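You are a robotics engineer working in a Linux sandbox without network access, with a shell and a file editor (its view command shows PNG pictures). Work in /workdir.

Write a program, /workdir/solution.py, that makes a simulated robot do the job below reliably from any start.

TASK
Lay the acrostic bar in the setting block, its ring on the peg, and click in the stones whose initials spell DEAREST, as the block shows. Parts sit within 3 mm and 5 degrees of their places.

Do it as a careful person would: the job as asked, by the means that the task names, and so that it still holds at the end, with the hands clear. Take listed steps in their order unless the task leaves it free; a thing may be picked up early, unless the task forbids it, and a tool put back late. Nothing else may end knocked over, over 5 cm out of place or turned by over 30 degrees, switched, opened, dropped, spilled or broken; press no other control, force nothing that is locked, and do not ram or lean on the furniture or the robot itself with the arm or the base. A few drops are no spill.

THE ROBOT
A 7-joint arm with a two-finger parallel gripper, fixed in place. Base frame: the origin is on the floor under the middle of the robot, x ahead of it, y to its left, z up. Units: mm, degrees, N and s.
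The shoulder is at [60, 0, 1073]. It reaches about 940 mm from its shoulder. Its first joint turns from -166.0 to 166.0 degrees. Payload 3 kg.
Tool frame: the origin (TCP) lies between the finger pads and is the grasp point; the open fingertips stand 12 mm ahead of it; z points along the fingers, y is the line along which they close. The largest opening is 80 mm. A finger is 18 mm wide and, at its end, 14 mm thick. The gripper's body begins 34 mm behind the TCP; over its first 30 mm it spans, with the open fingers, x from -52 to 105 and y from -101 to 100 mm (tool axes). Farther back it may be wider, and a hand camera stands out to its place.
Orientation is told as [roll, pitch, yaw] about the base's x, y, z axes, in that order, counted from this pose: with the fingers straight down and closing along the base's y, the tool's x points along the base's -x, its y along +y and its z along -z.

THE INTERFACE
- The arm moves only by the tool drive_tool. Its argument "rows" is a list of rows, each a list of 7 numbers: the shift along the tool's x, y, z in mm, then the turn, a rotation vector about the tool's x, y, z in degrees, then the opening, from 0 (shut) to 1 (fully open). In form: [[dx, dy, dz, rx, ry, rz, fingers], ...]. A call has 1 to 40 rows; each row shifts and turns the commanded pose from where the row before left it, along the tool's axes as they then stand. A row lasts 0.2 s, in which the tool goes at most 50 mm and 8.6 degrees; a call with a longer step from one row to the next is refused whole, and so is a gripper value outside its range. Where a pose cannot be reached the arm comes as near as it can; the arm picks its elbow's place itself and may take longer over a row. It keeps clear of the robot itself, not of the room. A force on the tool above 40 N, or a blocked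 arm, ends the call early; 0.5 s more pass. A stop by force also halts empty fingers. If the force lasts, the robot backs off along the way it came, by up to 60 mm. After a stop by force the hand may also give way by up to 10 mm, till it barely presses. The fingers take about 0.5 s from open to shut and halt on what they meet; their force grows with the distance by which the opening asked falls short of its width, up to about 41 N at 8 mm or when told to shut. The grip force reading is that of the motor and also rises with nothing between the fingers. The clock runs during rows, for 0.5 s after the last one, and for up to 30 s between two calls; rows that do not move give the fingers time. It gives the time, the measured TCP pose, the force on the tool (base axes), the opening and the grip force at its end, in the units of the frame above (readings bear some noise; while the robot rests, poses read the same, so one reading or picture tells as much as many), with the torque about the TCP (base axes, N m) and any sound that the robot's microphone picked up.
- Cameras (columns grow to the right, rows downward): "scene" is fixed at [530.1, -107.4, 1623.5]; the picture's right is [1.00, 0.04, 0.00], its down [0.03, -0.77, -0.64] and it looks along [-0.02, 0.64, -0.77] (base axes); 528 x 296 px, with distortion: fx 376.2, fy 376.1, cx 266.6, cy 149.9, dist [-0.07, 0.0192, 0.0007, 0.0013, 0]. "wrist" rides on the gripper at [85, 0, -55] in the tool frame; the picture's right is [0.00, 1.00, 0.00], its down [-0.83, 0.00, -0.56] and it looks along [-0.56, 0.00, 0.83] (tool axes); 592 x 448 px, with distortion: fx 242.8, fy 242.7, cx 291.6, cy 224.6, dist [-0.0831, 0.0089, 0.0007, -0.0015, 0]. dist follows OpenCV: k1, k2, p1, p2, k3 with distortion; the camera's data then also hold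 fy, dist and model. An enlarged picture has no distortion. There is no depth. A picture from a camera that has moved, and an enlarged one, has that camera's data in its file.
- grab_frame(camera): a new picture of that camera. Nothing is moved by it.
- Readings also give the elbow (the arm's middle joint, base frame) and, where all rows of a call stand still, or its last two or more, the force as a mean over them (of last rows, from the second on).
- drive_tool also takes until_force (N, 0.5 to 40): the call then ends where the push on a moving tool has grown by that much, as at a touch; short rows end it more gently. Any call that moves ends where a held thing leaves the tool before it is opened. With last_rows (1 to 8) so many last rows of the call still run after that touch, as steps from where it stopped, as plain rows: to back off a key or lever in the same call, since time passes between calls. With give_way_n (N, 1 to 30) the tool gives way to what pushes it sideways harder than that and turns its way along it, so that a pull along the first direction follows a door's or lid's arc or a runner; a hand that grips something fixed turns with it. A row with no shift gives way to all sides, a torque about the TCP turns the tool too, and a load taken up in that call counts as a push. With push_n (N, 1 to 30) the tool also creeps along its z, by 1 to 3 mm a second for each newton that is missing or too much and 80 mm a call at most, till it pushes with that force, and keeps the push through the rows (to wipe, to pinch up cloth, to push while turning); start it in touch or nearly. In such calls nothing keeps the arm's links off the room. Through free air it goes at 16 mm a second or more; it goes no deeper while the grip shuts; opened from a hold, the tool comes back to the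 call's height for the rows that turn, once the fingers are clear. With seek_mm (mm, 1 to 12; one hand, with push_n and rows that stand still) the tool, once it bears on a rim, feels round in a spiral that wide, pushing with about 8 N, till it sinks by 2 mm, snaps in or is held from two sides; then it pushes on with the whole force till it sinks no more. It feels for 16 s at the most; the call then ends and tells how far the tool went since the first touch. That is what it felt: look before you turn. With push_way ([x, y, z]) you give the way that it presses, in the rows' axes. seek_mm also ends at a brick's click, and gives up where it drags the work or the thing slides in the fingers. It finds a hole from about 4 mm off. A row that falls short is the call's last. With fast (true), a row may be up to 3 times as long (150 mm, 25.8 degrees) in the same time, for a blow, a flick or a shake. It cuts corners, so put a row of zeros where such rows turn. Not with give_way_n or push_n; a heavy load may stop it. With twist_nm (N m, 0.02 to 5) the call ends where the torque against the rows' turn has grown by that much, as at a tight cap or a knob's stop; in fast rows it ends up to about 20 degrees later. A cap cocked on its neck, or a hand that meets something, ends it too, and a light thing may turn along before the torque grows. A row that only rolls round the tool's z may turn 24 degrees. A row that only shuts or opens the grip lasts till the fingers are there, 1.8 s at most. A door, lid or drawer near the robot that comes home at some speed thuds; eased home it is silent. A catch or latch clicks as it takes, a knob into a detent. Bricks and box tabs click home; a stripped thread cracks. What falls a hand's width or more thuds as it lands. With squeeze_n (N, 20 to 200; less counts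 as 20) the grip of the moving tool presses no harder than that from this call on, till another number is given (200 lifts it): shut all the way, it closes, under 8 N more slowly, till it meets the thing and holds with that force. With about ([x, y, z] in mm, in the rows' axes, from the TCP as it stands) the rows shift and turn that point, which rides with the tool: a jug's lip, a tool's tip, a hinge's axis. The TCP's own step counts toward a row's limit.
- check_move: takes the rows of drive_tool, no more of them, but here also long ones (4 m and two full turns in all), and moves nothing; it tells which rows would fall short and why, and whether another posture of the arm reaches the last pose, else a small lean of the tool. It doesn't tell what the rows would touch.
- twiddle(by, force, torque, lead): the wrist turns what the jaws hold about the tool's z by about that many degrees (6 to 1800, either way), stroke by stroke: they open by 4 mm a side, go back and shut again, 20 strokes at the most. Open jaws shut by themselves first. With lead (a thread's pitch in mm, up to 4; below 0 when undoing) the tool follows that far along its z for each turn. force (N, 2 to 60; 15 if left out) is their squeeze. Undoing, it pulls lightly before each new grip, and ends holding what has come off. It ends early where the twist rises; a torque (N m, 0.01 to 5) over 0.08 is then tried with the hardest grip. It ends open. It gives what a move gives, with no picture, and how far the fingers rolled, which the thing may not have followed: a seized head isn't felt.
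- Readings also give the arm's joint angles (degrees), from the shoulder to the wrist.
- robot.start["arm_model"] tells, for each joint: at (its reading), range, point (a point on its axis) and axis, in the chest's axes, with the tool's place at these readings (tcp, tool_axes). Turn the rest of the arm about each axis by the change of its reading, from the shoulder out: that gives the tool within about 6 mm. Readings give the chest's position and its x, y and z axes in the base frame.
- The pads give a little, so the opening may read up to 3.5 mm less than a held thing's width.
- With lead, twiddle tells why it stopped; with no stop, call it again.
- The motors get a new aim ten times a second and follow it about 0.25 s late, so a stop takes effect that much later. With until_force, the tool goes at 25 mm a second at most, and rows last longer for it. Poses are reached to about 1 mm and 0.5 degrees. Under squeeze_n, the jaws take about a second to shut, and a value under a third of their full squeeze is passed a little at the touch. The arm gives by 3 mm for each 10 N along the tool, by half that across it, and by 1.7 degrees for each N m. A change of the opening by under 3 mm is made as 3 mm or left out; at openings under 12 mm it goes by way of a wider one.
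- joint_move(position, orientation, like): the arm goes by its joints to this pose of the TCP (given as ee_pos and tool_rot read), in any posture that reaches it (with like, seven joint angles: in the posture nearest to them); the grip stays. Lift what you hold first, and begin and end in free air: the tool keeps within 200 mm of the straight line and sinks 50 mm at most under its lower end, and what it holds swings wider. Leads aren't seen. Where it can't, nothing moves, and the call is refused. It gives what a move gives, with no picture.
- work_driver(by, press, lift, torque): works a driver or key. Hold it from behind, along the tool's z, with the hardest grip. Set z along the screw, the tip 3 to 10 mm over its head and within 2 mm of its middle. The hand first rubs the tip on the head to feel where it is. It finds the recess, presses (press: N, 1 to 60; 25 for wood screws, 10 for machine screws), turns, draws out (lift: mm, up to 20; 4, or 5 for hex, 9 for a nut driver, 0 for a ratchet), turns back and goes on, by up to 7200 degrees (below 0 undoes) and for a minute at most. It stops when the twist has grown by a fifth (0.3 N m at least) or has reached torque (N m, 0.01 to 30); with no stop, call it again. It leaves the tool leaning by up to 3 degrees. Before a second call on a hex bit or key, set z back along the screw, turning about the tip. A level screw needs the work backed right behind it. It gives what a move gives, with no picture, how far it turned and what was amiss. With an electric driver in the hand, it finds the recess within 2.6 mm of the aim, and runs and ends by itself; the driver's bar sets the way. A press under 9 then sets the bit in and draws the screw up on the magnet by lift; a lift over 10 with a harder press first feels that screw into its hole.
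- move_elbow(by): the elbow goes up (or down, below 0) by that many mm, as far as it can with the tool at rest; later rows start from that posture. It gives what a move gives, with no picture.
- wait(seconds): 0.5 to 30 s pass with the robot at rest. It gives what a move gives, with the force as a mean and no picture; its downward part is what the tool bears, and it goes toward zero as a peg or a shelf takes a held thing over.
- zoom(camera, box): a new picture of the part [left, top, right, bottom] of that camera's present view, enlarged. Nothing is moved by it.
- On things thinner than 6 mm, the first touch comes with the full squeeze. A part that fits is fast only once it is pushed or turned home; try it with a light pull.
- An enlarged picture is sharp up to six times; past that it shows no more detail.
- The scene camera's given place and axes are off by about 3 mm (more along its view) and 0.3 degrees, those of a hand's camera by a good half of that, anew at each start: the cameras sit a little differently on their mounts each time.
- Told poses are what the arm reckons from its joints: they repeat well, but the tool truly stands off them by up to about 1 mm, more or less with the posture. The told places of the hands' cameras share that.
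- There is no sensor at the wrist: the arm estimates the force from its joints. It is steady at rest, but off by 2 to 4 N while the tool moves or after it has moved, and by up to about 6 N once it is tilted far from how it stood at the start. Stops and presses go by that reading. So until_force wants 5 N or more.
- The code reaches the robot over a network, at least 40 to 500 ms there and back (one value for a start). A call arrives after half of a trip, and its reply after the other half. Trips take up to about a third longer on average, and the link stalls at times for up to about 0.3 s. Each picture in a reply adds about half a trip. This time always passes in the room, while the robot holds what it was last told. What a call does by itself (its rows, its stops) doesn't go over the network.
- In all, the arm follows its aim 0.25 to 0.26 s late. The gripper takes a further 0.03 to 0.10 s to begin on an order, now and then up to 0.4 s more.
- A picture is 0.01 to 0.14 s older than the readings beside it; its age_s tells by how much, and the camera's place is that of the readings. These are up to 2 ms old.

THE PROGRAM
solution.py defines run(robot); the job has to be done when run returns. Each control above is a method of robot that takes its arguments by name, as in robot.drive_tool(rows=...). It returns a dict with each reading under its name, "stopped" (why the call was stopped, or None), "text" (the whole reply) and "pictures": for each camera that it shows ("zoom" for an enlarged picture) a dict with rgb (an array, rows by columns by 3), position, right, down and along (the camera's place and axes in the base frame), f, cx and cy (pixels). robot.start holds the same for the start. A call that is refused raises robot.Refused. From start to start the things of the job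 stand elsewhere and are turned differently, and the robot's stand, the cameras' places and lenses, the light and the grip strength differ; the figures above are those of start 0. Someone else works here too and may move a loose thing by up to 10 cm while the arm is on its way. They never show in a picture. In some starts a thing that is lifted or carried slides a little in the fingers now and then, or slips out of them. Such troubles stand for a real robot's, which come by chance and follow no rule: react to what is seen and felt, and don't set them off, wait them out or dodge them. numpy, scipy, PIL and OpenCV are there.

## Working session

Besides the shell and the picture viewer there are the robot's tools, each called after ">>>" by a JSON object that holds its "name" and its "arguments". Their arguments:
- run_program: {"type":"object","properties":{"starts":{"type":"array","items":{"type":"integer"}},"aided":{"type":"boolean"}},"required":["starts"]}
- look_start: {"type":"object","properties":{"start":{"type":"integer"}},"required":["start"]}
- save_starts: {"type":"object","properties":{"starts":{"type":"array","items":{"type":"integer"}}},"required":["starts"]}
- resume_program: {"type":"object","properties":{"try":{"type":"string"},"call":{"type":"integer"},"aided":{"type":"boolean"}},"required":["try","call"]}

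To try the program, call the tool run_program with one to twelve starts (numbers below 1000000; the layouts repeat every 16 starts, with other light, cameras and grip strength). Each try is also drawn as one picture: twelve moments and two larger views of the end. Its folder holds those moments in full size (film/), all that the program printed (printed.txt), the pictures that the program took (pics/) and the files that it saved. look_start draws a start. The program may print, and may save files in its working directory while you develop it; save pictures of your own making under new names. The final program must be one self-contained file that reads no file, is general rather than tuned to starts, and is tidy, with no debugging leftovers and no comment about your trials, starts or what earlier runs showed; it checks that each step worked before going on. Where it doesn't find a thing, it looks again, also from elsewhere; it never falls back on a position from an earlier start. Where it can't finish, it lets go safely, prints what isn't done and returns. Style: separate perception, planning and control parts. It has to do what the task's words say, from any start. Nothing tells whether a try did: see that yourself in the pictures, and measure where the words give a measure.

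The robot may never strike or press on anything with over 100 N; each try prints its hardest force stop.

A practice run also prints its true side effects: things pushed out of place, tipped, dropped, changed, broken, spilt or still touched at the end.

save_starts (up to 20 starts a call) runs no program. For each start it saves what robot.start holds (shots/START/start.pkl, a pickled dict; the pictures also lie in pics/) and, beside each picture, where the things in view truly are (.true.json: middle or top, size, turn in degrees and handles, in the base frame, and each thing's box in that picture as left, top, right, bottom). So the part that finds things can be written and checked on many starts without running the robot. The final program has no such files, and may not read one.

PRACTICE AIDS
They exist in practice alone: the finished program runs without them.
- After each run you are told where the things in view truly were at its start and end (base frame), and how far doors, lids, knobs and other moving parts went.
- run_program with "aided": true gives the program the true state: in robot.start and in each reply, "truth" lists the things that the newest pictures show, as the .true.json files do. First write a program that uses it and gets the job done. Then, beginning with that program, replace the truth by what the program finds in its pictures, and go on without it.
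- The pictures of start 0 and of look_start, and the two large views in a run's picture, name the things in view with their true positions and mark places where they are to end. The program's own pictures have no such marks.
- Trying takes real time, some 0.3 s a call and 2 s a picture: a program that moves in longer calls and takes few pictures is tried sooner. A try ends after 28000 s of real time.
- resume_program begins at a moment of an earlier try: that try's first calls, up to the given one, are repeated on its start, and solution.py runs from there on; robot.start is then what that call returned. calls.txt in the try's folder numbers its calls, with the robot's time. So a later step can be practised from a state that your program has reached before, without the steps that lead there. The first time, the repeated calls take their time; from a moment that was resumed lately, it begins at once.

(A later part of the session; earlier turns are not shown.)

```bash
cd /workdir/dev; cat p8_job.py
```

```text
# ======================================================================
# Control: the job
# ======================================================================

# Views as (heading from the arm's direction, tilt, distance, dip).
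LEGEND_VIEWS = ((180, 34, 220, 0), (180, 34, 150, 0), (180, 10, 150, 15), (135, 25, 170, -15),
                (90, 15, 170, 0), (30, -8, 170, -5), (-45, 0, 200, 10))
STONE_VIEWS = ((140, 12, 150, 5), (60, 5, 150, 5), (180, 25, 150, 0), (-30, 5, 160, 5), (150, 32, 150, 0))
WIDE_VIEW = (160, 15, 260, 5)
BAR_VIEW = (170, 25, 190, 0)
SURVEY_VIEWS = ((0, -5, 320, 2), (180, 15, 300, 5), (90, 5, 320, 5), (-80, 5, 320, 5))
WORK_AREA = ((-400.0, -260.0), (400.0, 125.0))      # where stones are sought (block frame)
STRAY_AREA = ((-250.0, 125.0), (250.0, 320.0))      # and also, once one has gone astray
FAIR_FIT, SURE_FIT = 0.38, 0.55
PUSHES = (16.0,)                # with the stone between the pads, where a harder push lets it slide
PRESSES = (24.0, 30.0, 35.0)    # with the shut fingers on its gem


class Job:
    """Finds the bench, lays the bar and sets the stones, checking each step."""

    def __init__(self, robot):
        self.robot = robot
        self.arm = Arm(robot)
        self.home = self.arm.pose
        self.bench = None
        self.located = False
        self.laid = False
        self.clicked = set()
        self.surveys = 0
        self.blanks = []

    # ---- moving

    def travel(self, goal, load=NO_POINTS):
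        """Goes to a safe height over goal."""
        stopped = self.arm.follow(route(self.arm.pose, goal, self.arm.opening, load, self.bench))
        if stopped:
            raise Setback(stopped)

    def viewpoint(self, target, view):
        """The tool pose that gives the hand camera this view of target."""
        heading, tilt, distance, dip = view
        return view_pose(self.arm.camera, target, distance, outward(target) + heading, tilt, dip)

    def let_go(self, opening):
        self.arm.grip(opening)
        self.arm.rise(24.0)

    def free_hand(self):
        """Lets down whatever the fingers still hold, right where they are."""
        arm = self.arm
        if arm.loaded:
            arm.slide(arm.pose.shifted((self.bench.table - arm.pose.p[2]) * UP), 2.5, until_force=TOUCH)
            self.let_go(arm.width + 6.0)

    # ---- finding things

    def spot_block(self):
        """The block's rough pose: from the scene camera, else with the arm elsewhere and its own camera."""
        for swing in (None, 45, 0, -45, 90, -90):
            cameras = ["scene"]
            if swing is not None:
                place = SHOULDER + turn("z", swing) @ (450.0, 0.0, 0.0)
                self.arm.slide(Pose(place, tool_axes(swing, 0.0)), 40.0)
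                cameras.insert(0, "wrist")
            for view in itertools.chain(*map(self.arm.tiles, cameras)):
                block = find_legend(view)
                if block:
                    return block
        raise Setback("the setting block was not found")

    def find_block(self):
        """Measures the block from several sides, which also gives the hand camera's true mount."""
        block = self.spot_block()
        self.bench = replace(self.bench, block=block) if self.bench else Bench(block)
        self.arm.opening = 80.0
        sightings = []
        for view in LEGEND_VIEWS:
            self.travel(self.viewpoint(self.bench.block.p, view))
            picture = self.arm.look(self.bench.block(ROW[1:]), 12.0 if sightings else 40.0)
            sighting = sight_legend(picture)
            if sighting:
                sightings.append((picture, *sighting))
                self.bench.block = level_pose(sighting[0].p, sighting[0].yaw)
        if len(sightings) < 4:
            raise Setback("the block's legend could not be made out")
        mount, block, misfit = calibrate(sightings)
        P('calib', len(sightings), mount.p, block.p, block.yaw, misfit)  #D
        if misfit > 0.6:
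            raise Setback("the views of the block disagree")
        self.arm.mount, self.bench.block, self.located = mount, block, True

    def scan(self, stops, aim, rows):
        """Pictures of the table at rows (block's y), from a stop at each x with the camera aimed at y = aim."""
        bench, views = self.bench, []
        heading, tilt, distance, dip = SURVEY_VIEWS[self.surveys % len(SURVEY_VIEWS)]
        self.arm.opening = 80.0
        for x in sorted(stops, reverse=bool(bench.block.local(self.arm.pose.p)[0] > 0)):
            target = bench.on_table(x, aim).p
            self.travel(view_pose(self.arm.camera, target, distance, bench.block.yaw + 90 + heading, tilt, dip))
            views += [self.arm.look(bench.on_table(x, y, 8)(grid((-115, 115, 2), (-90, 90, 2), (0, 0, 1))), 0.0)
                      for y in rows]
        return views

    def survey(self):
        """Looks over the work area, each time from another side, for bar, stand and stones."""
        bench = self.bench
        views = self.scan((-255, -85, 85, 255), -60, (-140, 25))
        behind = self.scan((-170, 0, 170), 160, (200,)) if self.surveys else []
        self.surveys += 1
        bench.bar = bench.bar or spot_bar(views + behind, bench.block)
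        if bench.bar is None:
            raise Setback("the bar was not found")
        bench.stand = find_stand(views, bench.block, bench.bar) or bench.stand
        bench.stones, self.blanks = [], []
        for view in views + behind:
            self.note_stones(view, strays=bool(behind))
        P('survey', [(s.kind, np.round(bench.block.local(s.pose.p)[:2]).tolist()) for s in bench.stones], bench.stand and bench.stand.p)  #D

    def note_stones(self, view, strays):
        """Adds what looks like a stone in this picture to the bench."""
        bench, areas = self.bench, (WORK_AREA, STRAY_AREA) if strays else (WORK_AREA,)
        golden = [bench.bar(grid((-108, 103, 2), (-16, 16, 2), (-6, 0, 2)))]
        painted = [bench.block(grid((-76, 76, 2), (-6, 6, 2), (0, 0, 1)))]
        painted += [bench.seat(slot) + grid((-9, 9, 2), (-9, 9, 2), (-4, 9, 2)) for slot in bench.filled]
        for place, kind in spot_stones(view, bench.table + 11, golden, painted):
            where = bench.block.local(place)[:2]
            if not any(((low <= where) & (where <= high)).all() for low, high in areas):
                continue
            if all(np.linalg.norm((place - blank)[:2]) > 10 for blank in self.blanks):
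                bench.note_stone(place, kind)

    def sight_stone(self, place, span):
        """The stone within span of place, from a close picture: (merit, pose, kind or None)."""
        view = self.arm.look(place, span + 15.0)
        pose, merit = find_stone(view, place, self.bench.grounds(place), span)
        P('measure', pose.p, pose.lean, bearing(pose.axis), merit, gem_kind(view, pose), TR(pose.p))  #D
        return merit, pose, gem_kind(view, pose)

    def study(self, stone):
        """Looks closely at what may be a stone; if none is there, looks around for it."""
        bench, place, first = self.bench, stone.pose.p, len(stone.failed) + self.surveys - 1
        self.arm.opening = 60.0
        viewpoints = [self.viewpoint(place, view) for view in STONE_VIEWS]
        viewpoints = [pose for pose in viewpoints if stretch(pose) < FULL_STRETCH + 15] or viewpoints
        sights = []
        for count in range(first, first + 2):
            self.travel(viewpoints[count % len(viewpoints)])
            sights.append(self.sight_stone(place, 16.0))
            merit, pose, kind = max(sights, key=lambda sight: sight[0] + 0.1 * bool(sight[2]))
            if merit > SURE_FIT and (kind or pose.lean > 110):
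                break
        bench.stones.remove(stone)
        if merit < FAIR_FIT:
            self.blanks.append(place)
            self.travel(self.viewpoint(place, WIDE_VIEW))
            self.note_stones(self.arm.look(place, 125.0), strays=True)
        elif not bench.is_bar_part(pose.p):
            stone.pose, stone.kind, stone.studied = pose, kind, True
            bench.stones = [other for other in bench.stones if np.linalg.norm(other.pose.p - pose.p) > 12] + [stone]

    def search_bar(self):
        """Looks for stones on the golden bar, where only their shape gives them away."""
        bench = self.bench
        self.arm.opening = 80.0
        self.travel(self.viewpoint(bench.bar.p, BAR_VIEW))
        places = [bench.seat(slot) for slot in range(len(WORD)) if slot not in bench.filled]
        for place in places + [bench.bar((BAR_HALF[0], 0.0, CUP_HALF))]:
            merit, pose, _ = self.sight_stone(place + 4.0 * UP, 14.0)
            if merit > FAIR_FIT and not bench.is_bar_part(pose.p):
                bench.note_stone(pose.p, None)

    def choose_stone(self, kind):
        """The studied stone to handle next: one astray on the block, of this kind, or hiding its gem."""
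        bench, searches = self.bench, [self.search_bar, self.survey] * 3

        def rank(stone):
            in_stand = bool(bench.stand and inside(bench.stand, STAND_HALF, stone.pose.p))
            return (len(stone.failed) // 2, stone.kind != kind, in_stand, stone.studied,
                    np.linalg.norm(stone.pose.p - self.arm.pose.p))

        for _ in range(60):
            astray = [stone for stone in bench.stones if bench.is_on_block(stone.pose.p) and len(stone.failed) < 6]
            likely = [stone for stone in bench.stones if stone.kind in (kind, None)]
            unsure = [stone for stone in bench.stones if not stone.studied]
            stone = min(astray or likely or unsure, key=rank, default=None)
            if stone and stone.studied:
                return stone
            if stone:
                self.study(stone)
            elif searches:
                searches.pop(0)()
            else:
                break
        raise Impasse(f"no {kind} was found")

    # ---- the bar

    def study_bar(self):
        """Takes the bar's pose from a close picture."""
        bench = self.bench
        rough = level_pose(bench.bar.p, bench.block.yaw + wrap(2 * (bench.bar.yaw - bench.block.yaw)) / 2)
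        heights = [bench.table + BAR_THICKNESS + h for h in (0, REST_HEIGHT, BLOCK_HEIGHT, BLOCK_HEIGHT + 4)]
        self.arm.opening = 80.0
        for heading, tilt in ((90, 0), (270, 20)):
            self.travel(view_pose(self.arm.camera, rough.p, 180.0, rough.yaw + heading, tilt, 8.0))
            view = self.arm.look(rough([(-100, 0, 0), (100, 0, 0)]), 22.0)
            bar, support = find_bar(view, rough, heights, bench.filled)
            P('study bar', bar((-9, 0, -3)), bar.yaw, bar.lean, support, TR(bar.p, 'bar'))  #D
            if support > FAIR_FIT:
                bench.bar = bar
                if bench.rest is None:
                    bench.rest = level_pose((*bar.p[:2], bench.table + REST_HEIGHT), bar.yaw)
                return
        bench.bar = None
        raise Setback("the bar is not where it was")

    def take_bar(self, grasp):
        """Lifts the bar and returns its pose in the tool's frame."""
        arm, bench = self.arm, self.bench
        arm.opening = grasp.opening
        self.travel(grasp.tool)
        bar, support = refit_bar(arm.look(bench.bar(BAR_POINTS), 5.0), bench.bar, bench.filled, turned_like(bench.bar))
        P('bar hover', bar((-9, 0, -3)), bar.yaw, bar.lean, support, grasp.opening, grasp.held.p)  #D
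        if support < FAIR_FIT:
            raise Setback("the bar has moved")
        if arm.lower(bar @ grasp.held.inverse(), 8.0) > 2.0:
            raise Setback("the fingers met something on the way to the bar")
        arm.grip(0.0)
        if abs(arm.width - 2 * BAR_HALF[1]) > 3.5:
            self.let_go(grasp.opening)
            raise Setback("the fingers missed the bar")
        return arm.pose.inverse() @ bar

    def bar_in_hand(self, held):
        """Checks that the bar is still held, and returns its present pose in the tool's frame."""
        arm = self.arm
        if not arm.loaded:
            raise Setback("the bar slipped out")
        bar, support = find_held_bar(arm.look((arm.pose @ held)(BAR_POINTS), 5.0), arm.pose, held, self.bench.filled)
        P('bar held', bar.p, held.p, Rotation.from_matrix(bar.R @ held.R.T).as_rotvec(degrees=True), support)  #D
        return bar if support > FAIR_FIT else held

    def place_bar(self, held):
        """Carries the held bar to the block and lets it down over the peg."""
        arm, bench = self.arm, self.bench

        def release_pose():
            tool = plan_bar_release(bench.block, held)
            if tool is None:
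                raise Impasse("the block is out of reach")
            return tool

        bench.bar = None
        self.travel(release_pose(), held(BAR_POINTS))
        held = self.bar_in_hand(held)
        for _ in range(3):
            arm.slide(release_pose().shifted(15.0 * UP), 6.0, until_force=TOUCH)
            held = self.bar_in_hand(held)
            short = arm.lower(release_pose(), 8.5, 25.0)
            P('bar release', tool_angles(release_pose()), stretch(arm.pose), short, bench.block.local(arm.pose.p) - bench.block.local(release_pose().p))  #D
            if short < 2.0:
                break
        bench.bar = arm.pose @ held
        if bench.bar.lean > 4.0:    # the lower finger needs room to open
            arm.rise(0.5 + 0.1 * bench.bar.lean)
        self.let_go(BAR_RELEASE)

    def drag_bar(self):
        """Slides the bar toward its bed under the shut fingers, where they cannot get round it."""
        handle, shift = plan_drag(self.bench)
        tool = plan_touch(self.bench, handle)
        if tool is None:
            raise Setback("the bar cannot be reached where it lies")
        P('drag', handle, shift, tool_angles(tool))  #D
        self.arm.opening = 0.0
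        self.travel(tool)
        self.arm.lower(tool, 6.0, 10.0)
        self.arm.wipe(shift + 1.5 * unit(shift))
        self.arm.rise(24.0)

    def bed_views(self):
        """Pictures of the bed from both sides, each with the block's pose in it."""
        bench = self.bench
        bed, seen = bench.block @ BAR_ON_BLOCK, False
        self.arm.opening = 80.0
        for heading, tilt in ((90, 0), (270, 25)):
            self.travel(view_pose(self.arm.camera, bed.p, 170.0, bed.yaw + heading, tilt))
            view = self.arm.look(bed(grid((-105, 90, 2), (-38, 12, 2), (-3, -3, 1))), 5.0)
            block, support = fit_edges([view], legend_edges, bench.block, turned_like(bench.block),
                                       (3.0, 2.0, 1.0, 0.6, 0.4, 0.4))
            P('bed view', support, block.p - bench.block.p)  #D
            if support > 0.25:
                seen = True
                yield view, block
        self.located = seen

    def check_bar(self):
        """Looks whether the bar lies in its bed, and notes exactly where."""
        bench = self.bench
        for view, block in self.bed_views():
            bar, support = refit_bar(view, block @ BAR_ON_BLOCK, bench.filled)
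            P('check bar', block.local(bar([RING, (86, 0, 0)])) - BAR_ON_BLOCK([RING, (86, 0, 0)]), bar.lean, support, TR(bar.p, 'bar'))  #D
            if support > FAIR_FIT and lies_in_bed(bar, block):
                on_block = block.inverse() @ bar
                bench.block = level_pose((*block.p[:2], bench.block.p[2]), block.yaw)
                bench.bar = bench.block @ level_pose((*on_block.p[:2], BAR_THICKNESS), on_block.yaw)
                return True
        return False

    def lay_bar(self):
        """One attempt at laying the bar."""
        if not self.located:
            self.find_block()
        bench = self.bench
        while bench.bar is None or (bench.stand is None and self.surveys < len(SURVEY_VIEWS)):
            self.survey()
        self.study_bar()
        if not lies_in_bed(bench.bar, bench.block):
            grasp = plan_bar_grasp(bench)
            if grasp:
                self.place_bar(self.take_bar(grasp))
            else:
                self.drag_bar()
        self.laid = self.check_bar()
        if not self.laid:
            raise Setback("the bar does not lie in its bed")

    def secure_bar(self):
        """Looks whether the bar is still in its bed, and lays it again if not."""
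        self.laid = self.check_bar()
        if not self.laid:
            self.lay_bar()

    # ---- the stones

    def line_up(self, stone, planner, wanted):
        """Brings the open fingers over a stone and returns the grasp, as seen from there."""
        for _ in range(4):
            grasp = planner.grasp(stone, wanted)
            if grasp is None:
                break
            P('grasp', tool_angles(grasp.tool), stretch(grasp.tool), grasp.release_tilt, grasp.sets, grasp.opening)  #D
            self.arm.opening = grasp.opening
            self.travel(grasp.tool)
            before = stone.pose
            merit, pose, kind = self.sight_stone(before.p, 8.0)
            if merit < FAIR_FIT or self.bench.is_bar_part(pose.p) or (grasp.sets and kind not in (stone.kind, None)):
                break
            stone.pose = pose
            if np.linalg.norm(pose.p - before.p) < 4 and angle_between(pose.axis, before.axis) < 12:
                return replace(grasp, tool=grasp.tool.shifted(pose.p - before.p))
        stone.studied = False
        stone.failed.append(grasp)
        raise Setback("the stone is not where it was" if grasp else "the stone cannot be gripped where it lies")

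    def take_stone(self, stone, grasp):
        arm = self.arm
        stone.studied = False
        if arm.lower(grasp.tool, 10.0) < 2.0:
            arm.grip(0.0)
            if arm.loaded:
                self.bench.stones.remove(stone)
                return
            arm.grip(grasp.opening)
        stone.failed.append(grasp)
        raise Setback("the fingers did not get the stone")

    def put_down(self, grasp, planner):
        """Lays the held stone on a free part of the table."""
        tool = planner.place(grasp) or grasp.tool
        P('place', tool.p, tool_angles(tool))  #D
        self.travel(tool, grasp.held(STONE_POINTS))
        self.arm.lower(tool, 7.0, 0.5)
        self.let_go(STONE_OPENING)

    def stone_in_hand(self, view, held):
        """Checks that the stone is still held, and returns its present pose in the tool's frame."""
        if not self.arm.loaded:
            raise Setback("the stone slipped out")
        seen, merit = find_held_stone(view, self.arm.pose, held)
        swing = wrap(math.degrees(math.atan2(seen.axis[0], -seen.axis[2]) - math.atan2(held.axis[0], -held.axis[2])))
        P('held', seen.p, held.p, swing, merit)  #D
        if merit < FAIR_FIT:
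            return held
        return Pose(seen.p * (1, 0, 1), turn("y", -swing) @ held.R if abs(swing) > 6 else held.R)

    def enter_socket(self, slot, held):
        """Brings the held stone's pin into its socket. Returns whether it went in, and the hold."""
        arm, bench = self.arm, self.bench
        for attempt in range(4):
            tool = plan_setting(bench, slot, held)
            if tool is None:
                break
            if attempt == 0 or angle_between(tool.R[:, 0], arm.pose.R[:, 0]) > 8:
                self.travel(tool, held(STONE_POINTS))
            arm.slide(tool.shifted(12.0 * UP), 6.0, until_force=TOUCH)
            view = arm.look([arm.pose(held.p), bench.seat(slot)], 26.0)
            was, held = held, self.stone_in_hand(view, held)
            if angle_between(held.axis, was.axis) > 1 or np.linalg.norm(held.p - was.p) > 2.5:
                continue
            bar, support = refit_bar(view, bench.bar, bench.filled | {slot}, placed_like(bench.bar))
            P('bar local', bar(ROW[slot]) - bench.bar(ROW[slot]), support, tool_angles(tool), stretch(tool))  #D
            if support < 0.15:
                break
            seat = bar(ROW[slot] + CUP_HALF * UP) if support > 0.3 else bench.seat(slot)
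            short = arm.lower(Pose(seat - tool.R @ held.p, tool.R), 7.0, 10.0)
            P('entered', arm.pose(held.p) - seat)  #D
            if not arm.loaded:
                raise Setback("the stone slipped out")
            if abs(short) < 3.3:
                return True, held
        return False, held

    def push_home(self, slot, snaps, forces):
        """Pushes down, harder each time, till a snap has been heard."""
        for force in forces:
            if self.arm.snaps == snaps:
                self.arm.push(force)
        if self.arm.snaps > snaps:
            self.clicked.add(slot)

    def press_stone(self, slot):
        """Presses a stone that stands in its socket home with the shut fingers."""
        arm, bench = self.arm, self.bench
        tool = plan_touch(replace(bench, filled=bench.filled - {slot}), bench.seat(slot) + STONE_PROFILE[-1, 0] * UP)
        if tool is None:
            raise Impasse("the stone cannot be pressed")
        snaps, arm.opening = arm.snaps, 0.0
        self.travel(tool)
        arm.lower(tool, 7.0, 3.0)
        self.push_home(slot, snaps, PRESSES)
        arm.rise(24.0)
        if slot not in self.clicked:
            arm.grip(STONE_OPENING)
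            if not self.check_stone(slot):
                bench.filled.remove(slot)
                bench.note_stone(bench.seat(slot), WORD[slot])
                self.laid = False
            raise Setback("the stone did not click in")

    def check_stone(self, slot):
        """Looks whether a stone stands in this socket; if so, it also shows how the bar has shifted."""
        seat = self.bench.seat(slot)
        pose, merit = find_set_stone(self.arm.look(seat, 22.0), seat)
        P('set?', pose.p - seat, pose.lean, merit, TR(seat))  #D
        stands = merit > FAIR_FIT and pose.lean < 12 and np.linalg.norm(pose.p - seat) < 3.5
        if stands:
            self.bench.bar = self.bench.bar.shifted((0.7, 0.7, 0.0) * (pose.p - seat))
        return stands

    def carry_stone(self, stone, grasp, planner, slot):
        """Takes the held stone to its socket, or else to the table. Returns whether it is in the socket."""
        snaps = self.arm.snaps
        entered, held = self.enter_socket(slot, grasp.held) if grasp.sets else (False, grasp.held)
        if entered:
            self.push_home(slot, snaps, PUSHES)
            self.let_go(STONE_RELEASE)
            if self.check_stone(slot) or slot in self.clicked:
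                return True
        else:
            self.put_down(replace(grasp, held=held), planner)
        if grasp.sets:
            stone.failed.append(grasp)
            self.laid = False
        return False

    def set_stone(self, slot):
        """One attempt at a socket: sets its stone, or turns a stone nearer to upright."""
        if not self.laid:
            self.secure_bar()
        bench = self.bench
        if slot in bench.filled:
            self.press_stone(slot)
            return
        stone = self.choose_stone(WORD[slot])
        planner = StonePlanner(bench, slot)
        grasp = self.line_up(stone, planner, stone.kind == WORD[slot])
        self.take_stone(stone, grasp)
        try:
            if self.carry_stone(stone, grasp, planner, slot):
                bench.filled.add(slot)
        finally:
            if slot not in bench.filled:
                stone.pose = level_pose((*self.arm.pose(grasp.held.p)[:2], bench.table + 11), 0)
                bench.stones.append(stone)

    # ---- the whole

    def persist(self, step, done, attempts):
        """Repeats a step, each time with empty fingers, till done() holds. Returns whether it does."""
        for _ in range(attempts):
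            if done():
                break
            try:
                self.free_hand()
                step()
            except Exception as trouble:    # a setback, a refused call or a picture that makes no sense
                print(f"Setback: {trouble}")
                P('SETBACK', trouble, '' if isinstance(trouble, Setback) else traceback.format_exc())  #D
                if isinstance(trouble, Impasse):
                    break
        return done()

    def work(self):
        """Does the job and returns a list of what is not done."""
        if not self.persist(self.find_block, lambda: self.located, 3):
            return ["the setting block was not found", "the bar is not laid", "no stone is set"]
        if not self.persist(self.lay_bar, lambda: self.laid, 10):
            return ["the bar is not laid", "no stone is set"]
        for slot in range(len(WORD)):
            P('=== slot', slot)  #D
            self.persist(lambda: self.set_stone(slot), lambda: slot in self.clicked, 16)
        self.laid = False
        undone = [] if self.persist(self.secure_bar, lambda: self.laid, 5) else ["the bar is not in its bed"]
        return undone + [f"the {WORD[slot]} in socket {slot + 1} has not clicked in"
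                         for slot in range(len(WORD)) if slot not in self.clicked]

    def withdraw(self):
        """Takes the empty hand back to where it began. Returns whether it is clear of the work."""
        return self.bench is None or self.persist(lambda: self.travel(self.home),
                                                  lambda: np.linalg.norm(self.arm.pose.p - self.home.p) < 30, 3)


def run(robot):
    robot = Recorder(robot)  #D
    job = Job(robot)
    undone = job.work()
    if not job.withdraw():
        undone.append("the hand is not back at its start")
    print("Not done: " + "; ".join(undone) + "." if undone else "The bar is laid and spells DEAREST.")
```

```bash
cd /workdir/dev; cat p5_plan.py p6_grasp.py
```

```text
# ======================================================================
# Planning: reach, room for the hand, routes
# ======================================================================

SHOULDER = np.array([60.0, 0.0, 1073.0])
FULL_STRETCH = 714.5        # the wrist is kept this near to the shoulder
HEADINGS = (-102.0, 190.0)  # what the last joint allows, counted from the arm's direction
TRAVEL_HEIGHT = 42.0        # over the table, for the lowest point of hand and load
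PACES = (35.0, 12.0)        # mm a row: empty, and with a load, which then rolls less if it slips
FINGERTIP = (9.0, 12.0)     # a fingertip's corner along the tool's x and z

# The table's back and back corners, where other things stand, as (left, right, front, height) in
# the block's frame.
SURROUNDINGS = ((-2000, 2000, 340, 120),
                (-2000, -265, 90, 35), (-2000, -265, 160, 120), (265, 2000, 90, 35), (265, 2000, 160, 120))


def tool_axes(heading, tilt, roll=0.0):
    """Tool axes; a positive tilt leans the hand toward heading and raises the camera."""
    return turn("z", heading) @ turn("y", tilt) @ turn("x", roll) @ FINGERS_DOWN


def outward(p):
    return bearing(p - SHOULDER)


def tool_angles(pose):
    """Heading, tilt and roll, the heading wound as the last joint has to take it."""
    roll, tilt, heading = Rotation.from_matrix(pose.R @ FINGERS_DOWN).as_euler("xyz", degrees=True)
    middle = outward(pose.p) + np.mean(HEADINGS)
    return np.array([middle + wrap(heading - middle), tilt, roll])


def stretch(pose):
    """How far the wrist is from the shoulder."""
    x, y, z = pose.local(SHOULDER)
    return math.hypot(math.hypot(x, y) - 88.0, z + 207.0)


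def strain(pose):
    """The cost of holding a pose: 0 if easy, infinite if the arm cannot."""
    reach = stretch(pose)
    if reach > FULL_STRETCH or not HEADINGS[0] <= tool_angles(pose)[0] - outward(pose.p) <= HEADINGS[1]:
        return math.inf
    return 0.08 * max(reach - 690.0, 0.0)


def within_reach(pose):
    """The pose, drawn level toward the robot as far as needed."""
    while stretch(pose) > FULL_STRETCH + 1 and np.hypot(*pose.p[:2]) > 300:
        pose = pose.shifted(-2.0 * turn("z", outward(pose.p))[:, 0])
    return pose


def glide(start, goal, step=40.0, swing=8.0):
    """Poses from start (left out) to goal, at most step and swing apart."""
    first, last = tool_angles(start), tool_angles(goal)
    count = math.ceil(max(np.linalg.norm(goal.p - start.p) / step, abs(last - first).sum() / swing, 1))
    return [Pose(start.p + t * (goal.p - start.p), tool_axes(*(first + t * (last - first))))
            for t in np.arange(1, count + 1) / count]


def grid(*spans):
    """Points of a box; each span is (low, high, count)."""
    return np.array(list(itertools.product(*(np.linspace(*span) for span in spans))))


@lru_cache(maxsize=None)
def hand_points(opening):
    """Points on the fingers, the gripper's body and the camera (tool frame)."""
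    inner, (half, tip) = opening / 2, FINGERTIP
    finger = np.concatenate([grid((-half, half, 7), (inner, inner + 14 + 0.36 * back, 5), (tip - back, tip, 1))
                             for back in (0, 2, 4, 7, 10, 14, 19, 25, 32)])
    return np.concatenate([finger, finger * (1, -1, 1), grid((-52, 35, 8), (-101, 101, 21), (-31, -31, 1)),
                           grid((45, 105, 7), (-24, 24, 5), (-31, -31, 1))])


BAR_POINTS = grid((-105, 86, 20), (-12, 12, 3), (-BAR_THICKNESS, 0, 2))
STONE_POINTS = np.concatenate([circle(z * UP, radius, 12)[0] for z, radius in STONE_PROFILE])
NO_POINTS = np.zeros((0, 3))


@dataclass
class Prism:
    """Something that stands on the table: a rounded rectangle whose top is at pose."""
    pose: Pose
    half: tuple
    radius: float = 0.0

    def beside(self, points):
        """Level distance of points from the outline, below 0 inside."""
        over = abs(self.pose.local(points)[..., :2]) - self.half
        return np.linalg.norm(np.maximum(over, 0), axis=-1) + np.minimum(over.max(-1), 0) - self.radius


def room(points, prisms):
    """How far the points could move sideways before they meet something."""
    gaps = [prism.beside(points[points[:, 2] < prism.pose.p[2] + 0.6]) for prism in prisms]
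    return float(np.concatenate(gaps).min(initial=50.0))


def raised(pose, points, prisms, floor):
    """The pose, lifted till its points (tool frame) pass over floor and all prisms."""
    placed = pose(points)
    lift = floor - placed[:, 2].min()
    for prism in prisms:
        near = placed[prism.beside(placed) < 20.0]
        lift = max(lift, prism.pose.p[2] + 8.0 - near[:, 2].min(initial=np.inf))
    return pose.shifted(max(lift, 0.0) * UP)


def route(start, goal, opening, load, bench):
    """Poses that lead straight up from start and across to a safe height over goal."""
    points, pace = np.concatenate([hand_points(opening), load]), PACES[len(load) > 0]
    prisms, floor = bench.prisms(), bench.table + TRAVEL_HEIGHT
    first, last = (raised(pose, points, prisms, floor) for pose in (start, goal))
    across = [within_reach(raised(pose, points, prisms, floor)) for pose in glide(first, last, pace, 7.0)]
    poses = glide(start, first, 12.0) + [first] if first.p[2] > start.p[2] + 0.5 else []
    for a, b in zip([first] + across, across):
        poses += glide(a, b, 1.35 * pace)
    return poses


@dataclass(eq=False)
class Stone:
    """What is known of a loose stone. Until it is studied, place and kind are guesses."""
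    pose: Pose
    kind: str = None
    studied: bool = False
    failed: list = field(default_factory=list)


@dataclass
class Bench:
    """What is known of the bench."""
    block: Pose
    bar: Pose = None
    rest: Pose = None
    stand: Pose = None
    stones: list = field(default_factory=list)
    filled: set = field(default_factory=set)

    @property
    def table(self):
        return self.block.p[2] - BLOCK_HEIGHT

    def on_table(self, x, y, height=0.0):
        """A frame at this place along and across the block, height over the table."""
        return level_pose(self.block((x, y, height - BLOCK_HEIGHT)), self.block.yaw)

    def seat(self, slot):
        """Where the middle of a stone's cup is once it has clicked in."""
        return self.bar(ROW[slot] + CUP_HALF * UP)

    def is_bar_part(self, place):
        """Whether what looks like a stone at place is part of the bar: a set stone, or the ring."""
        return (any(np.linalg.norm(self.seat(slot) - place) < 6 for slot in self.filled)
                or np.linalg.norm((self.bar(RING) - place)[:2]) < 10)

    def is_on_block(self, place):
        return bool(inside(self.on_table(*BLOCK_MIDDLE), BLOCK_HALF, place))

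    def note_stone(self, place, kind):
        """Adds a stone that may lie at place, unless it is known."""
        same = [stone for stone in self.stones if np.linalg.norm((stone.pose.p - place)[:2]) < 14]
        if not same:
            self.stones.append(Stone(level_pose(place, 0), kind))
        elif kind and not same[0].kind and not same[0].studied:
            same[0].pose, same[0].kind = level_pose(place, 0), kind

    def fixtures(self):
        """The block, the bar's rest and the stand, as far as they have been found."""
        parts = ((self.on_table(*BLOCK_MIDDLE, BLOCK_HEIGHT), BLOCK_HALF),
                 (self.rest, REST_HALF), (self.stand, STAND_HALF))
        return [Prism(pose, half) for pose, half in parts if pose]

    def grounds(self, place):
        """Heights of the tops that a stone near place may lie on."""
        heights = [self.table] + [prism.pose.p[2] for prism in self.fixtures() if prism.beside(place) < 12]
        if self.stand and inside(self.stand, STAND_HALF, place, 8):
            heights.append(self.stand.p[2] - PIN_LENGTH)
        if self.bar and inside(self.bar, BAR_HALF, place, 8):
            heights += [self.bar.p[2], self.bar.p[2] + 1 - PIN_LENGTH]
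        return heights

    def surroundings(self):
        """The parts of the table where other things may stand."""
        return [Prism(self.on_table((left + right) / 2, front + 1000, height), ((right - left) / 2, 1000))
                for left, right, front, height in SURROUNDINGS]

    def prisms(self, *without):
        """Everything that the hand should keep off."""
        return self.things(*without) + self.surroundings()

    def things(self, *without):
        """The table and the things that have been seen on it."""
        prisms = self.fixtures() + [Prism(self.on_table(0, 0), (2000, 2000)),
                                    Prism(level_pose(self.block(PEG), 0), (0, 0), 3.0)]
        if self.bar:
            prisms += [Prism(level_pose(self.seat(slot) + z * UP, 0), (0, 0), radius)
                       for slot in self.filled for z, radius in ((3.9, 7.5), (6.0, 6.4), (8.0, 5.3))]
        if self.bar and not any(thing is self.bar for thing in without):
            prisms += [Prism(level_pose(self.bar((x, 0, 0)), self.bar.yaw), (12, 12))
                       for x in np.linspace(-93, 74, 8)]
        return prisms + [Prism(level_pose(stone.pose.p + 11 * UP, 0), (0, 0), 10.0 if stone.studied else 14.0)
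                         for stone in self.stones if not any(thing is stone for thing in without)]

# ======================================================================
# Planning: views, grasps and places
# ======================================================================

BAR_OPENINGS = (36.0, 33.0, 30.0, 28.5, 27.0)   # to go down round the bar
BAR_RELEASE = 29.0
STONE_OPENING = 23.0    # to go down round a stone
STONE_RELEASE = 18.5    # to let go of one between its neighbours
TILTS = (-15, -10, -5, 0, 5, 10, 15, 20, 25, 30, 35, 40)
TURNING_HOLD = np.array([-3.0, 0.0, 8.8])   # a stone's middle, for tilting it either way near the table
CORNER_HOLDS = grid((-6, 6, 5), (0, 0, 1), (8, 10.5, 2))    # the same, for getting one out of a tight place
NO_WAY = -math.inf


def best_of(options):
    """Of (score, plan) pairs, the plan with the highest score, or None if none will do."""
    score, plan = max(options, key=lambda option: option[0], default=(NO_WAY, None))
    return plan if score > NO_WAY else None


def view_pose(camera, target, distance, heading, tilt, dip=0.0):
    """The tool pose that shows target from distance, dip above the picture's middle."""
    axes = tool_axes(heading, tilt)
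    sight = axes @ turn("y", -dip) @ camera.axis
    return Pose(target - distance * sight - axes @ camera.p, axes)


def ease(tool, opening, prisms, least_gap=1.0):
    """How good a tool pose is for room and reach."""
    cost = strain(tool)
    if cost == math.inf:
        return NO_WAY
    gap = room(tool(hand_points(opening)), prisms)
    return min(gap, 4.5) - cost if gap > least_gap else NO_WAY


@dataclass
class Grasp:
    """A way to take a thing: the tool's pose, the thing's pose in it, the opening on the way down."""
    tool: Pose
    held: Pose
    opening: float
    release_tilt: float = 0.0
    sets: bool = False

    def like(self, other):
        return (np.linalg.norm(self.tool.p - other.tool.p) < 15
                and (abs(tool_angles(self.tool) - tool_angles(other.tool)) < (25, 12, 90)).all())


def plan_bar_grasp(bench):
    """The best grasp across the bar's width, or None.

    The fingers' sloping backs may come nearer to things than their tips to the bar.
    """
    prisms, options = bench.prisms(bench.bar), []
    for flip, along, lift, opening in itertools.product((0, 180), (-15, -35, 10, 30), (1.4, 2.8), BAR_OPENINGS):
        held = Pose(np.array([along, 0.0, FINGERTIP[1] - BAR_THICKNESS + lift]), tool_axes(flip, 0)).inverse()
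        tool = bench.bar @ held.inverse()
        gap = min(room(tool(hand_points(opening)), prisms) + 1.2, opening / 2 - BAR_HALF[1], 5.0)
        if gap > 0.0:
            penalty = flip / 180 + abs(along + 15) / 20 + lift + strain(tool)
            options.append((gap - penalty, Grasp(tool, held, opening)))
    return best_of(options)


def plan_bar_release(block, held):
    """The tool pose in which the held bar, or a finger, touches down in the bed, or None.

    Where upright fingers do not reach, the bar rolls on its lower edge as little as it must.
    """
    points = np.concatenate([hand_points(2 * BAR_HALF[1]), held(BAR_POINTS)])
    for roll in sorted(range(-24, 25), key=abs):
        edge = np.array([0.0, -math.copysign(BAR_HALF[1], roll), 1.0 - BAR_THICKNESS])
        tool = (block @ BAR_ON_BLOCK).turned_about(edge, turn("x", roll)) @ held.inverse()
        tool = tool.shifted((block.p[2] - tool(points)[:, 2].min()) * UP)
        if strain(tool) < math.inf:
            return tool
    return None


def hold_for_setting(tilt):
    """Where a stone belongs between the pads if the hand is to set it at this tilt.

    The lowest corner of the fingers stays above the cup's bottom and near the stone's axis.
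    """
    slope, over = math.radians(abs(tilt)), CUP_HALF - 1.0
    along = np.clip(1.2 / max(math.tan(slope), 1e-3), 3.3, FINGERTIP[0])
    x = -FINGERTIP[0] + along * math.cos(slope) + over * math.sin(slope)
    z = FINGERTIP[1] + along * math.sin(slope) - over * math.cos(slope)
    return Pose(np.array([math.copysign(1.0, tilt) * x, 0.0, z]), tool_axes(0.0, tilt).T)


def ways_to_reach(bench, place, held, opening):
    """(ease, tool pose) for each heading with which held, a frame in the hand, gets upright to place."""
    prisms = bench.prisms(bench.bar)
    tools = [level_pose(place, bench.bar.yaw + yaw) @ held.inverse() for yaw in range(0, 360, 3)]
    return [(ease(tool, opening, prisms, 0.0) - 0.002 * abs(tool_angles(tool)[0] - outward(tool.p) - 110), tool)
            for tool in tools]


def plan_setting(bench, slot, held):
    """The best tool pose that puts a stone, held like this, into its seat, or None."""
    return best_of(ways_to_reach(bench, bench.seat(slot), held, STONE_RELEASE))


def plan_touch(bench, place):
    """The tool pose in which the shut fingers' lowest edge touches place, or None."""
    edge = np.array([1.0 - FINGERTIP[0], 0.0, FINGERTIP[1]])
    return best_of((score - 0.03 * tilt, tool) for tilt in TILTS if tilt >= 10
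                   for score, tool in ways_to_reach(bench, place, Pose(edge, tool_axes(0.0, tilt).T), 0.0))


def plan_drag(bench):
    """The point of the bar's top at the end that is most out of place, and the shift it needs."""
    handles = np.array([(-80.0, 0.0, 0.0), (57.0, 0.0, 0.0)])
    shifts = ((bench.block @ BAR_ON_BLOCK)(handles) - bench.bar(handles)) * (1, 1, 0)
    worst = np.linalg.norm(shifts, axis=1).argmax()
    return bench.bar(handles[worst]), shifts[worst]


class StonePlanner:
    """Plans how stones get into one socket.

    A stone that leans too far to be set at once is turned from one resting lean to the next.
    """

    def __init__(self, bench, slot):
        self.bench = bench
        ways = {tilt: ways_to_reach(bench, bench.seat(slot), hold_for_setting(tilt), STONE_RELEASE)
                for tilt in TILTS}
        self.settings = {tilt: max(score for score, _ in options) for tilt, options in ways.items()}

    @staticmethod
    def _ways(pose):
        """Headings for the hand, each with the stone's lean toward it."""
        if not 15 < pose.lean < 165:
            return [(heading, 180.0 * round(pose.lean / 180)) for heading in range(0, 360, 10)]
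        return [(bearing(pose.axis), pose.lean), (bearing(pose.axis) + 180, -pose.lean)]

    def _to_set(self, pose):
        for (heading, lean), (tilt, setting) in itertools.product(self._ways(pose), self.settings.items()):
            if TILTS[0] - 3 <= tilt + lean <= TILTS[-1] + 3:
                held, axes = hold_for_setting(tilt), tool_axes(heading, tilt + lean)
                tool = Pose(pose.p - axes @ held.p, axes)
                yield setting - 0.03 * abs(tilt - 5), Grasp(tool, held, STONE_OPENING, tilt, sets=True)

    def _to_turn(self, pose, next_lean):
        for (heading, lean), tilt, sign in itertools.product(self._ways(pose), TILTS, (1, -1)):
            release = wrap(tilt - lean + sign * next_lean)
            if TILTS[0] <= release <= TILTS[-1]:
                held, axes = Pose(TURNING_HOLD, tool_axes(0.0, tilt - lean).T), tool_axes(heading, tilt)
                tool = Pose(pose.p - axes @ held.p, axes)
                yield -0.08 * max(abs(tilt - 11), abs(release - 11)), Grasp(tool, held, STONE_OPENING, release)

    @staticmethod
    def _to_shift(pose, holds, gaps):
        for askew, tilt, hold, gap in itertools.product(range(0, 360, 15), TILTS, holds, gaps):
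            axes = tool_axes(bearing(pose.axis) + askew, tilt)
            held = Pose(hold, axes.T @ pose.R)
            opening = round(2 * (abs(held(STONE_POINTS)[:, 1]).max() + gap))
            merit = gap - 4.0 * abs(held.axis[1]) - 0.4 * np.linalg.norm(hold - TURNING_HOLD) - 0.04 * abs(tilt - 11)
            yield merit, Grasp(Pose(pose.p - axes @ hold, axes), held, opening, tilt)

    @staticmethod
    def _best(options, stone, prisms, least_gap=1.0):
        def score(merit, grasp):
            roundabout = abs(tool_angles(grasp.tool)[0] - outward(grasp.tool.p) - 120)
            repeats = sum(grasp.like(failed) for failed in stone.failed if failed)
            if repeats > 1:
                return NO_WAY
            return merit + ease(grasp.tool, grasp.opening, prisms, least_gap) - 0.004 * roundabout - 3.0 * repeats

        return best_of((score(merit, grasp), grasp) for merit, grasp in options)

    def _advance(self, stone, prisms, wanted):
        """A grasp that sets the stone or turns it nearer to upright, or None."""
        pose = stone.pose
        grasp = self._best(self._to_set(pose), stone, prisms) if wanted else None
        nearer = [lean for lean in RESTING_LEANS[1:] if lean < pose.lean - 20]
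        return grasp or (self._best(self._to_turn(pose, nearer[-1]), stone, prisms) if nearer else None)

    def _retrieve(self, stone):
        """The grasp that takes a stone out of the surroundings and reaches least far into them, or None."""
        around = self.bench.surroundings()
        options = [(merit + 0.1 * room(grasp.tool(hand_points(grasp.opening)), around), grasp)
                   for merit, grasp in self._to_shift(stone.pose, [TURNING_HOLD], [4.0])]
        return self._best(options, stone, self.bench.things(stone))

    def grasp(self, stone, wanted):
        """The best grasp of a stone, or None. If it cannot be advanced it is shifted into the open."""
        prisms = self.bench.prisms(stone)
        return (self._advance(stone, prisms, wanted)
                or self._best(self._to_shift(stone.pose, [TURNING_HOLD], [4.0]), stone, prisms)
                or self._best(self._to_shift(stone.pose, CORNER_HOLDS, [2.0, 4.0]), stone, prisms, 0.0)
                or self._retrieve(stone))

    def place(self, grasp):
        """The tool pose that puts a held stone on a free part of the table, or None."""
        bench, prisms = self.bench, self.bench.prisms()
        spots = bench.block(grid((-240, 240, 25), (-110, 30, 8), (-BLOCK_HEIGHT, 0, 1)))
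        free = np.array([room(spot[None] + 3 * UP, prisms) for spot in spots])
        cost = (0.005 * np.linalg.norm(spots - grasp.tool.p, axis=1) - 0.2 * free
                + 0.03 * np.maximum(np.hypot(*(spots - SHOULDER)[:, :2].T) - 720, 0))
        fallback = None
        for spot, off in itertools.product(spots[np.argsort(cost)[:8]], (135, 100, 170, 70, 0, -45, 45, -80)):
            axes = tool_axes(outward(spot) + off, grasp.release_tilt)
            lying = Pose(spot, axes @ grasp.held.R)
            lying = lying.shifted(resting_height(lying.lean) * UP)
            tool = lying @ grasp.held.inverse()
            if ease(tool, grasp.opening, prisms) > 3.0:
                fallback = fallback or tool
                if self._advance(Stone(lying), prisms, True):
                    return tool
        return fallback
```

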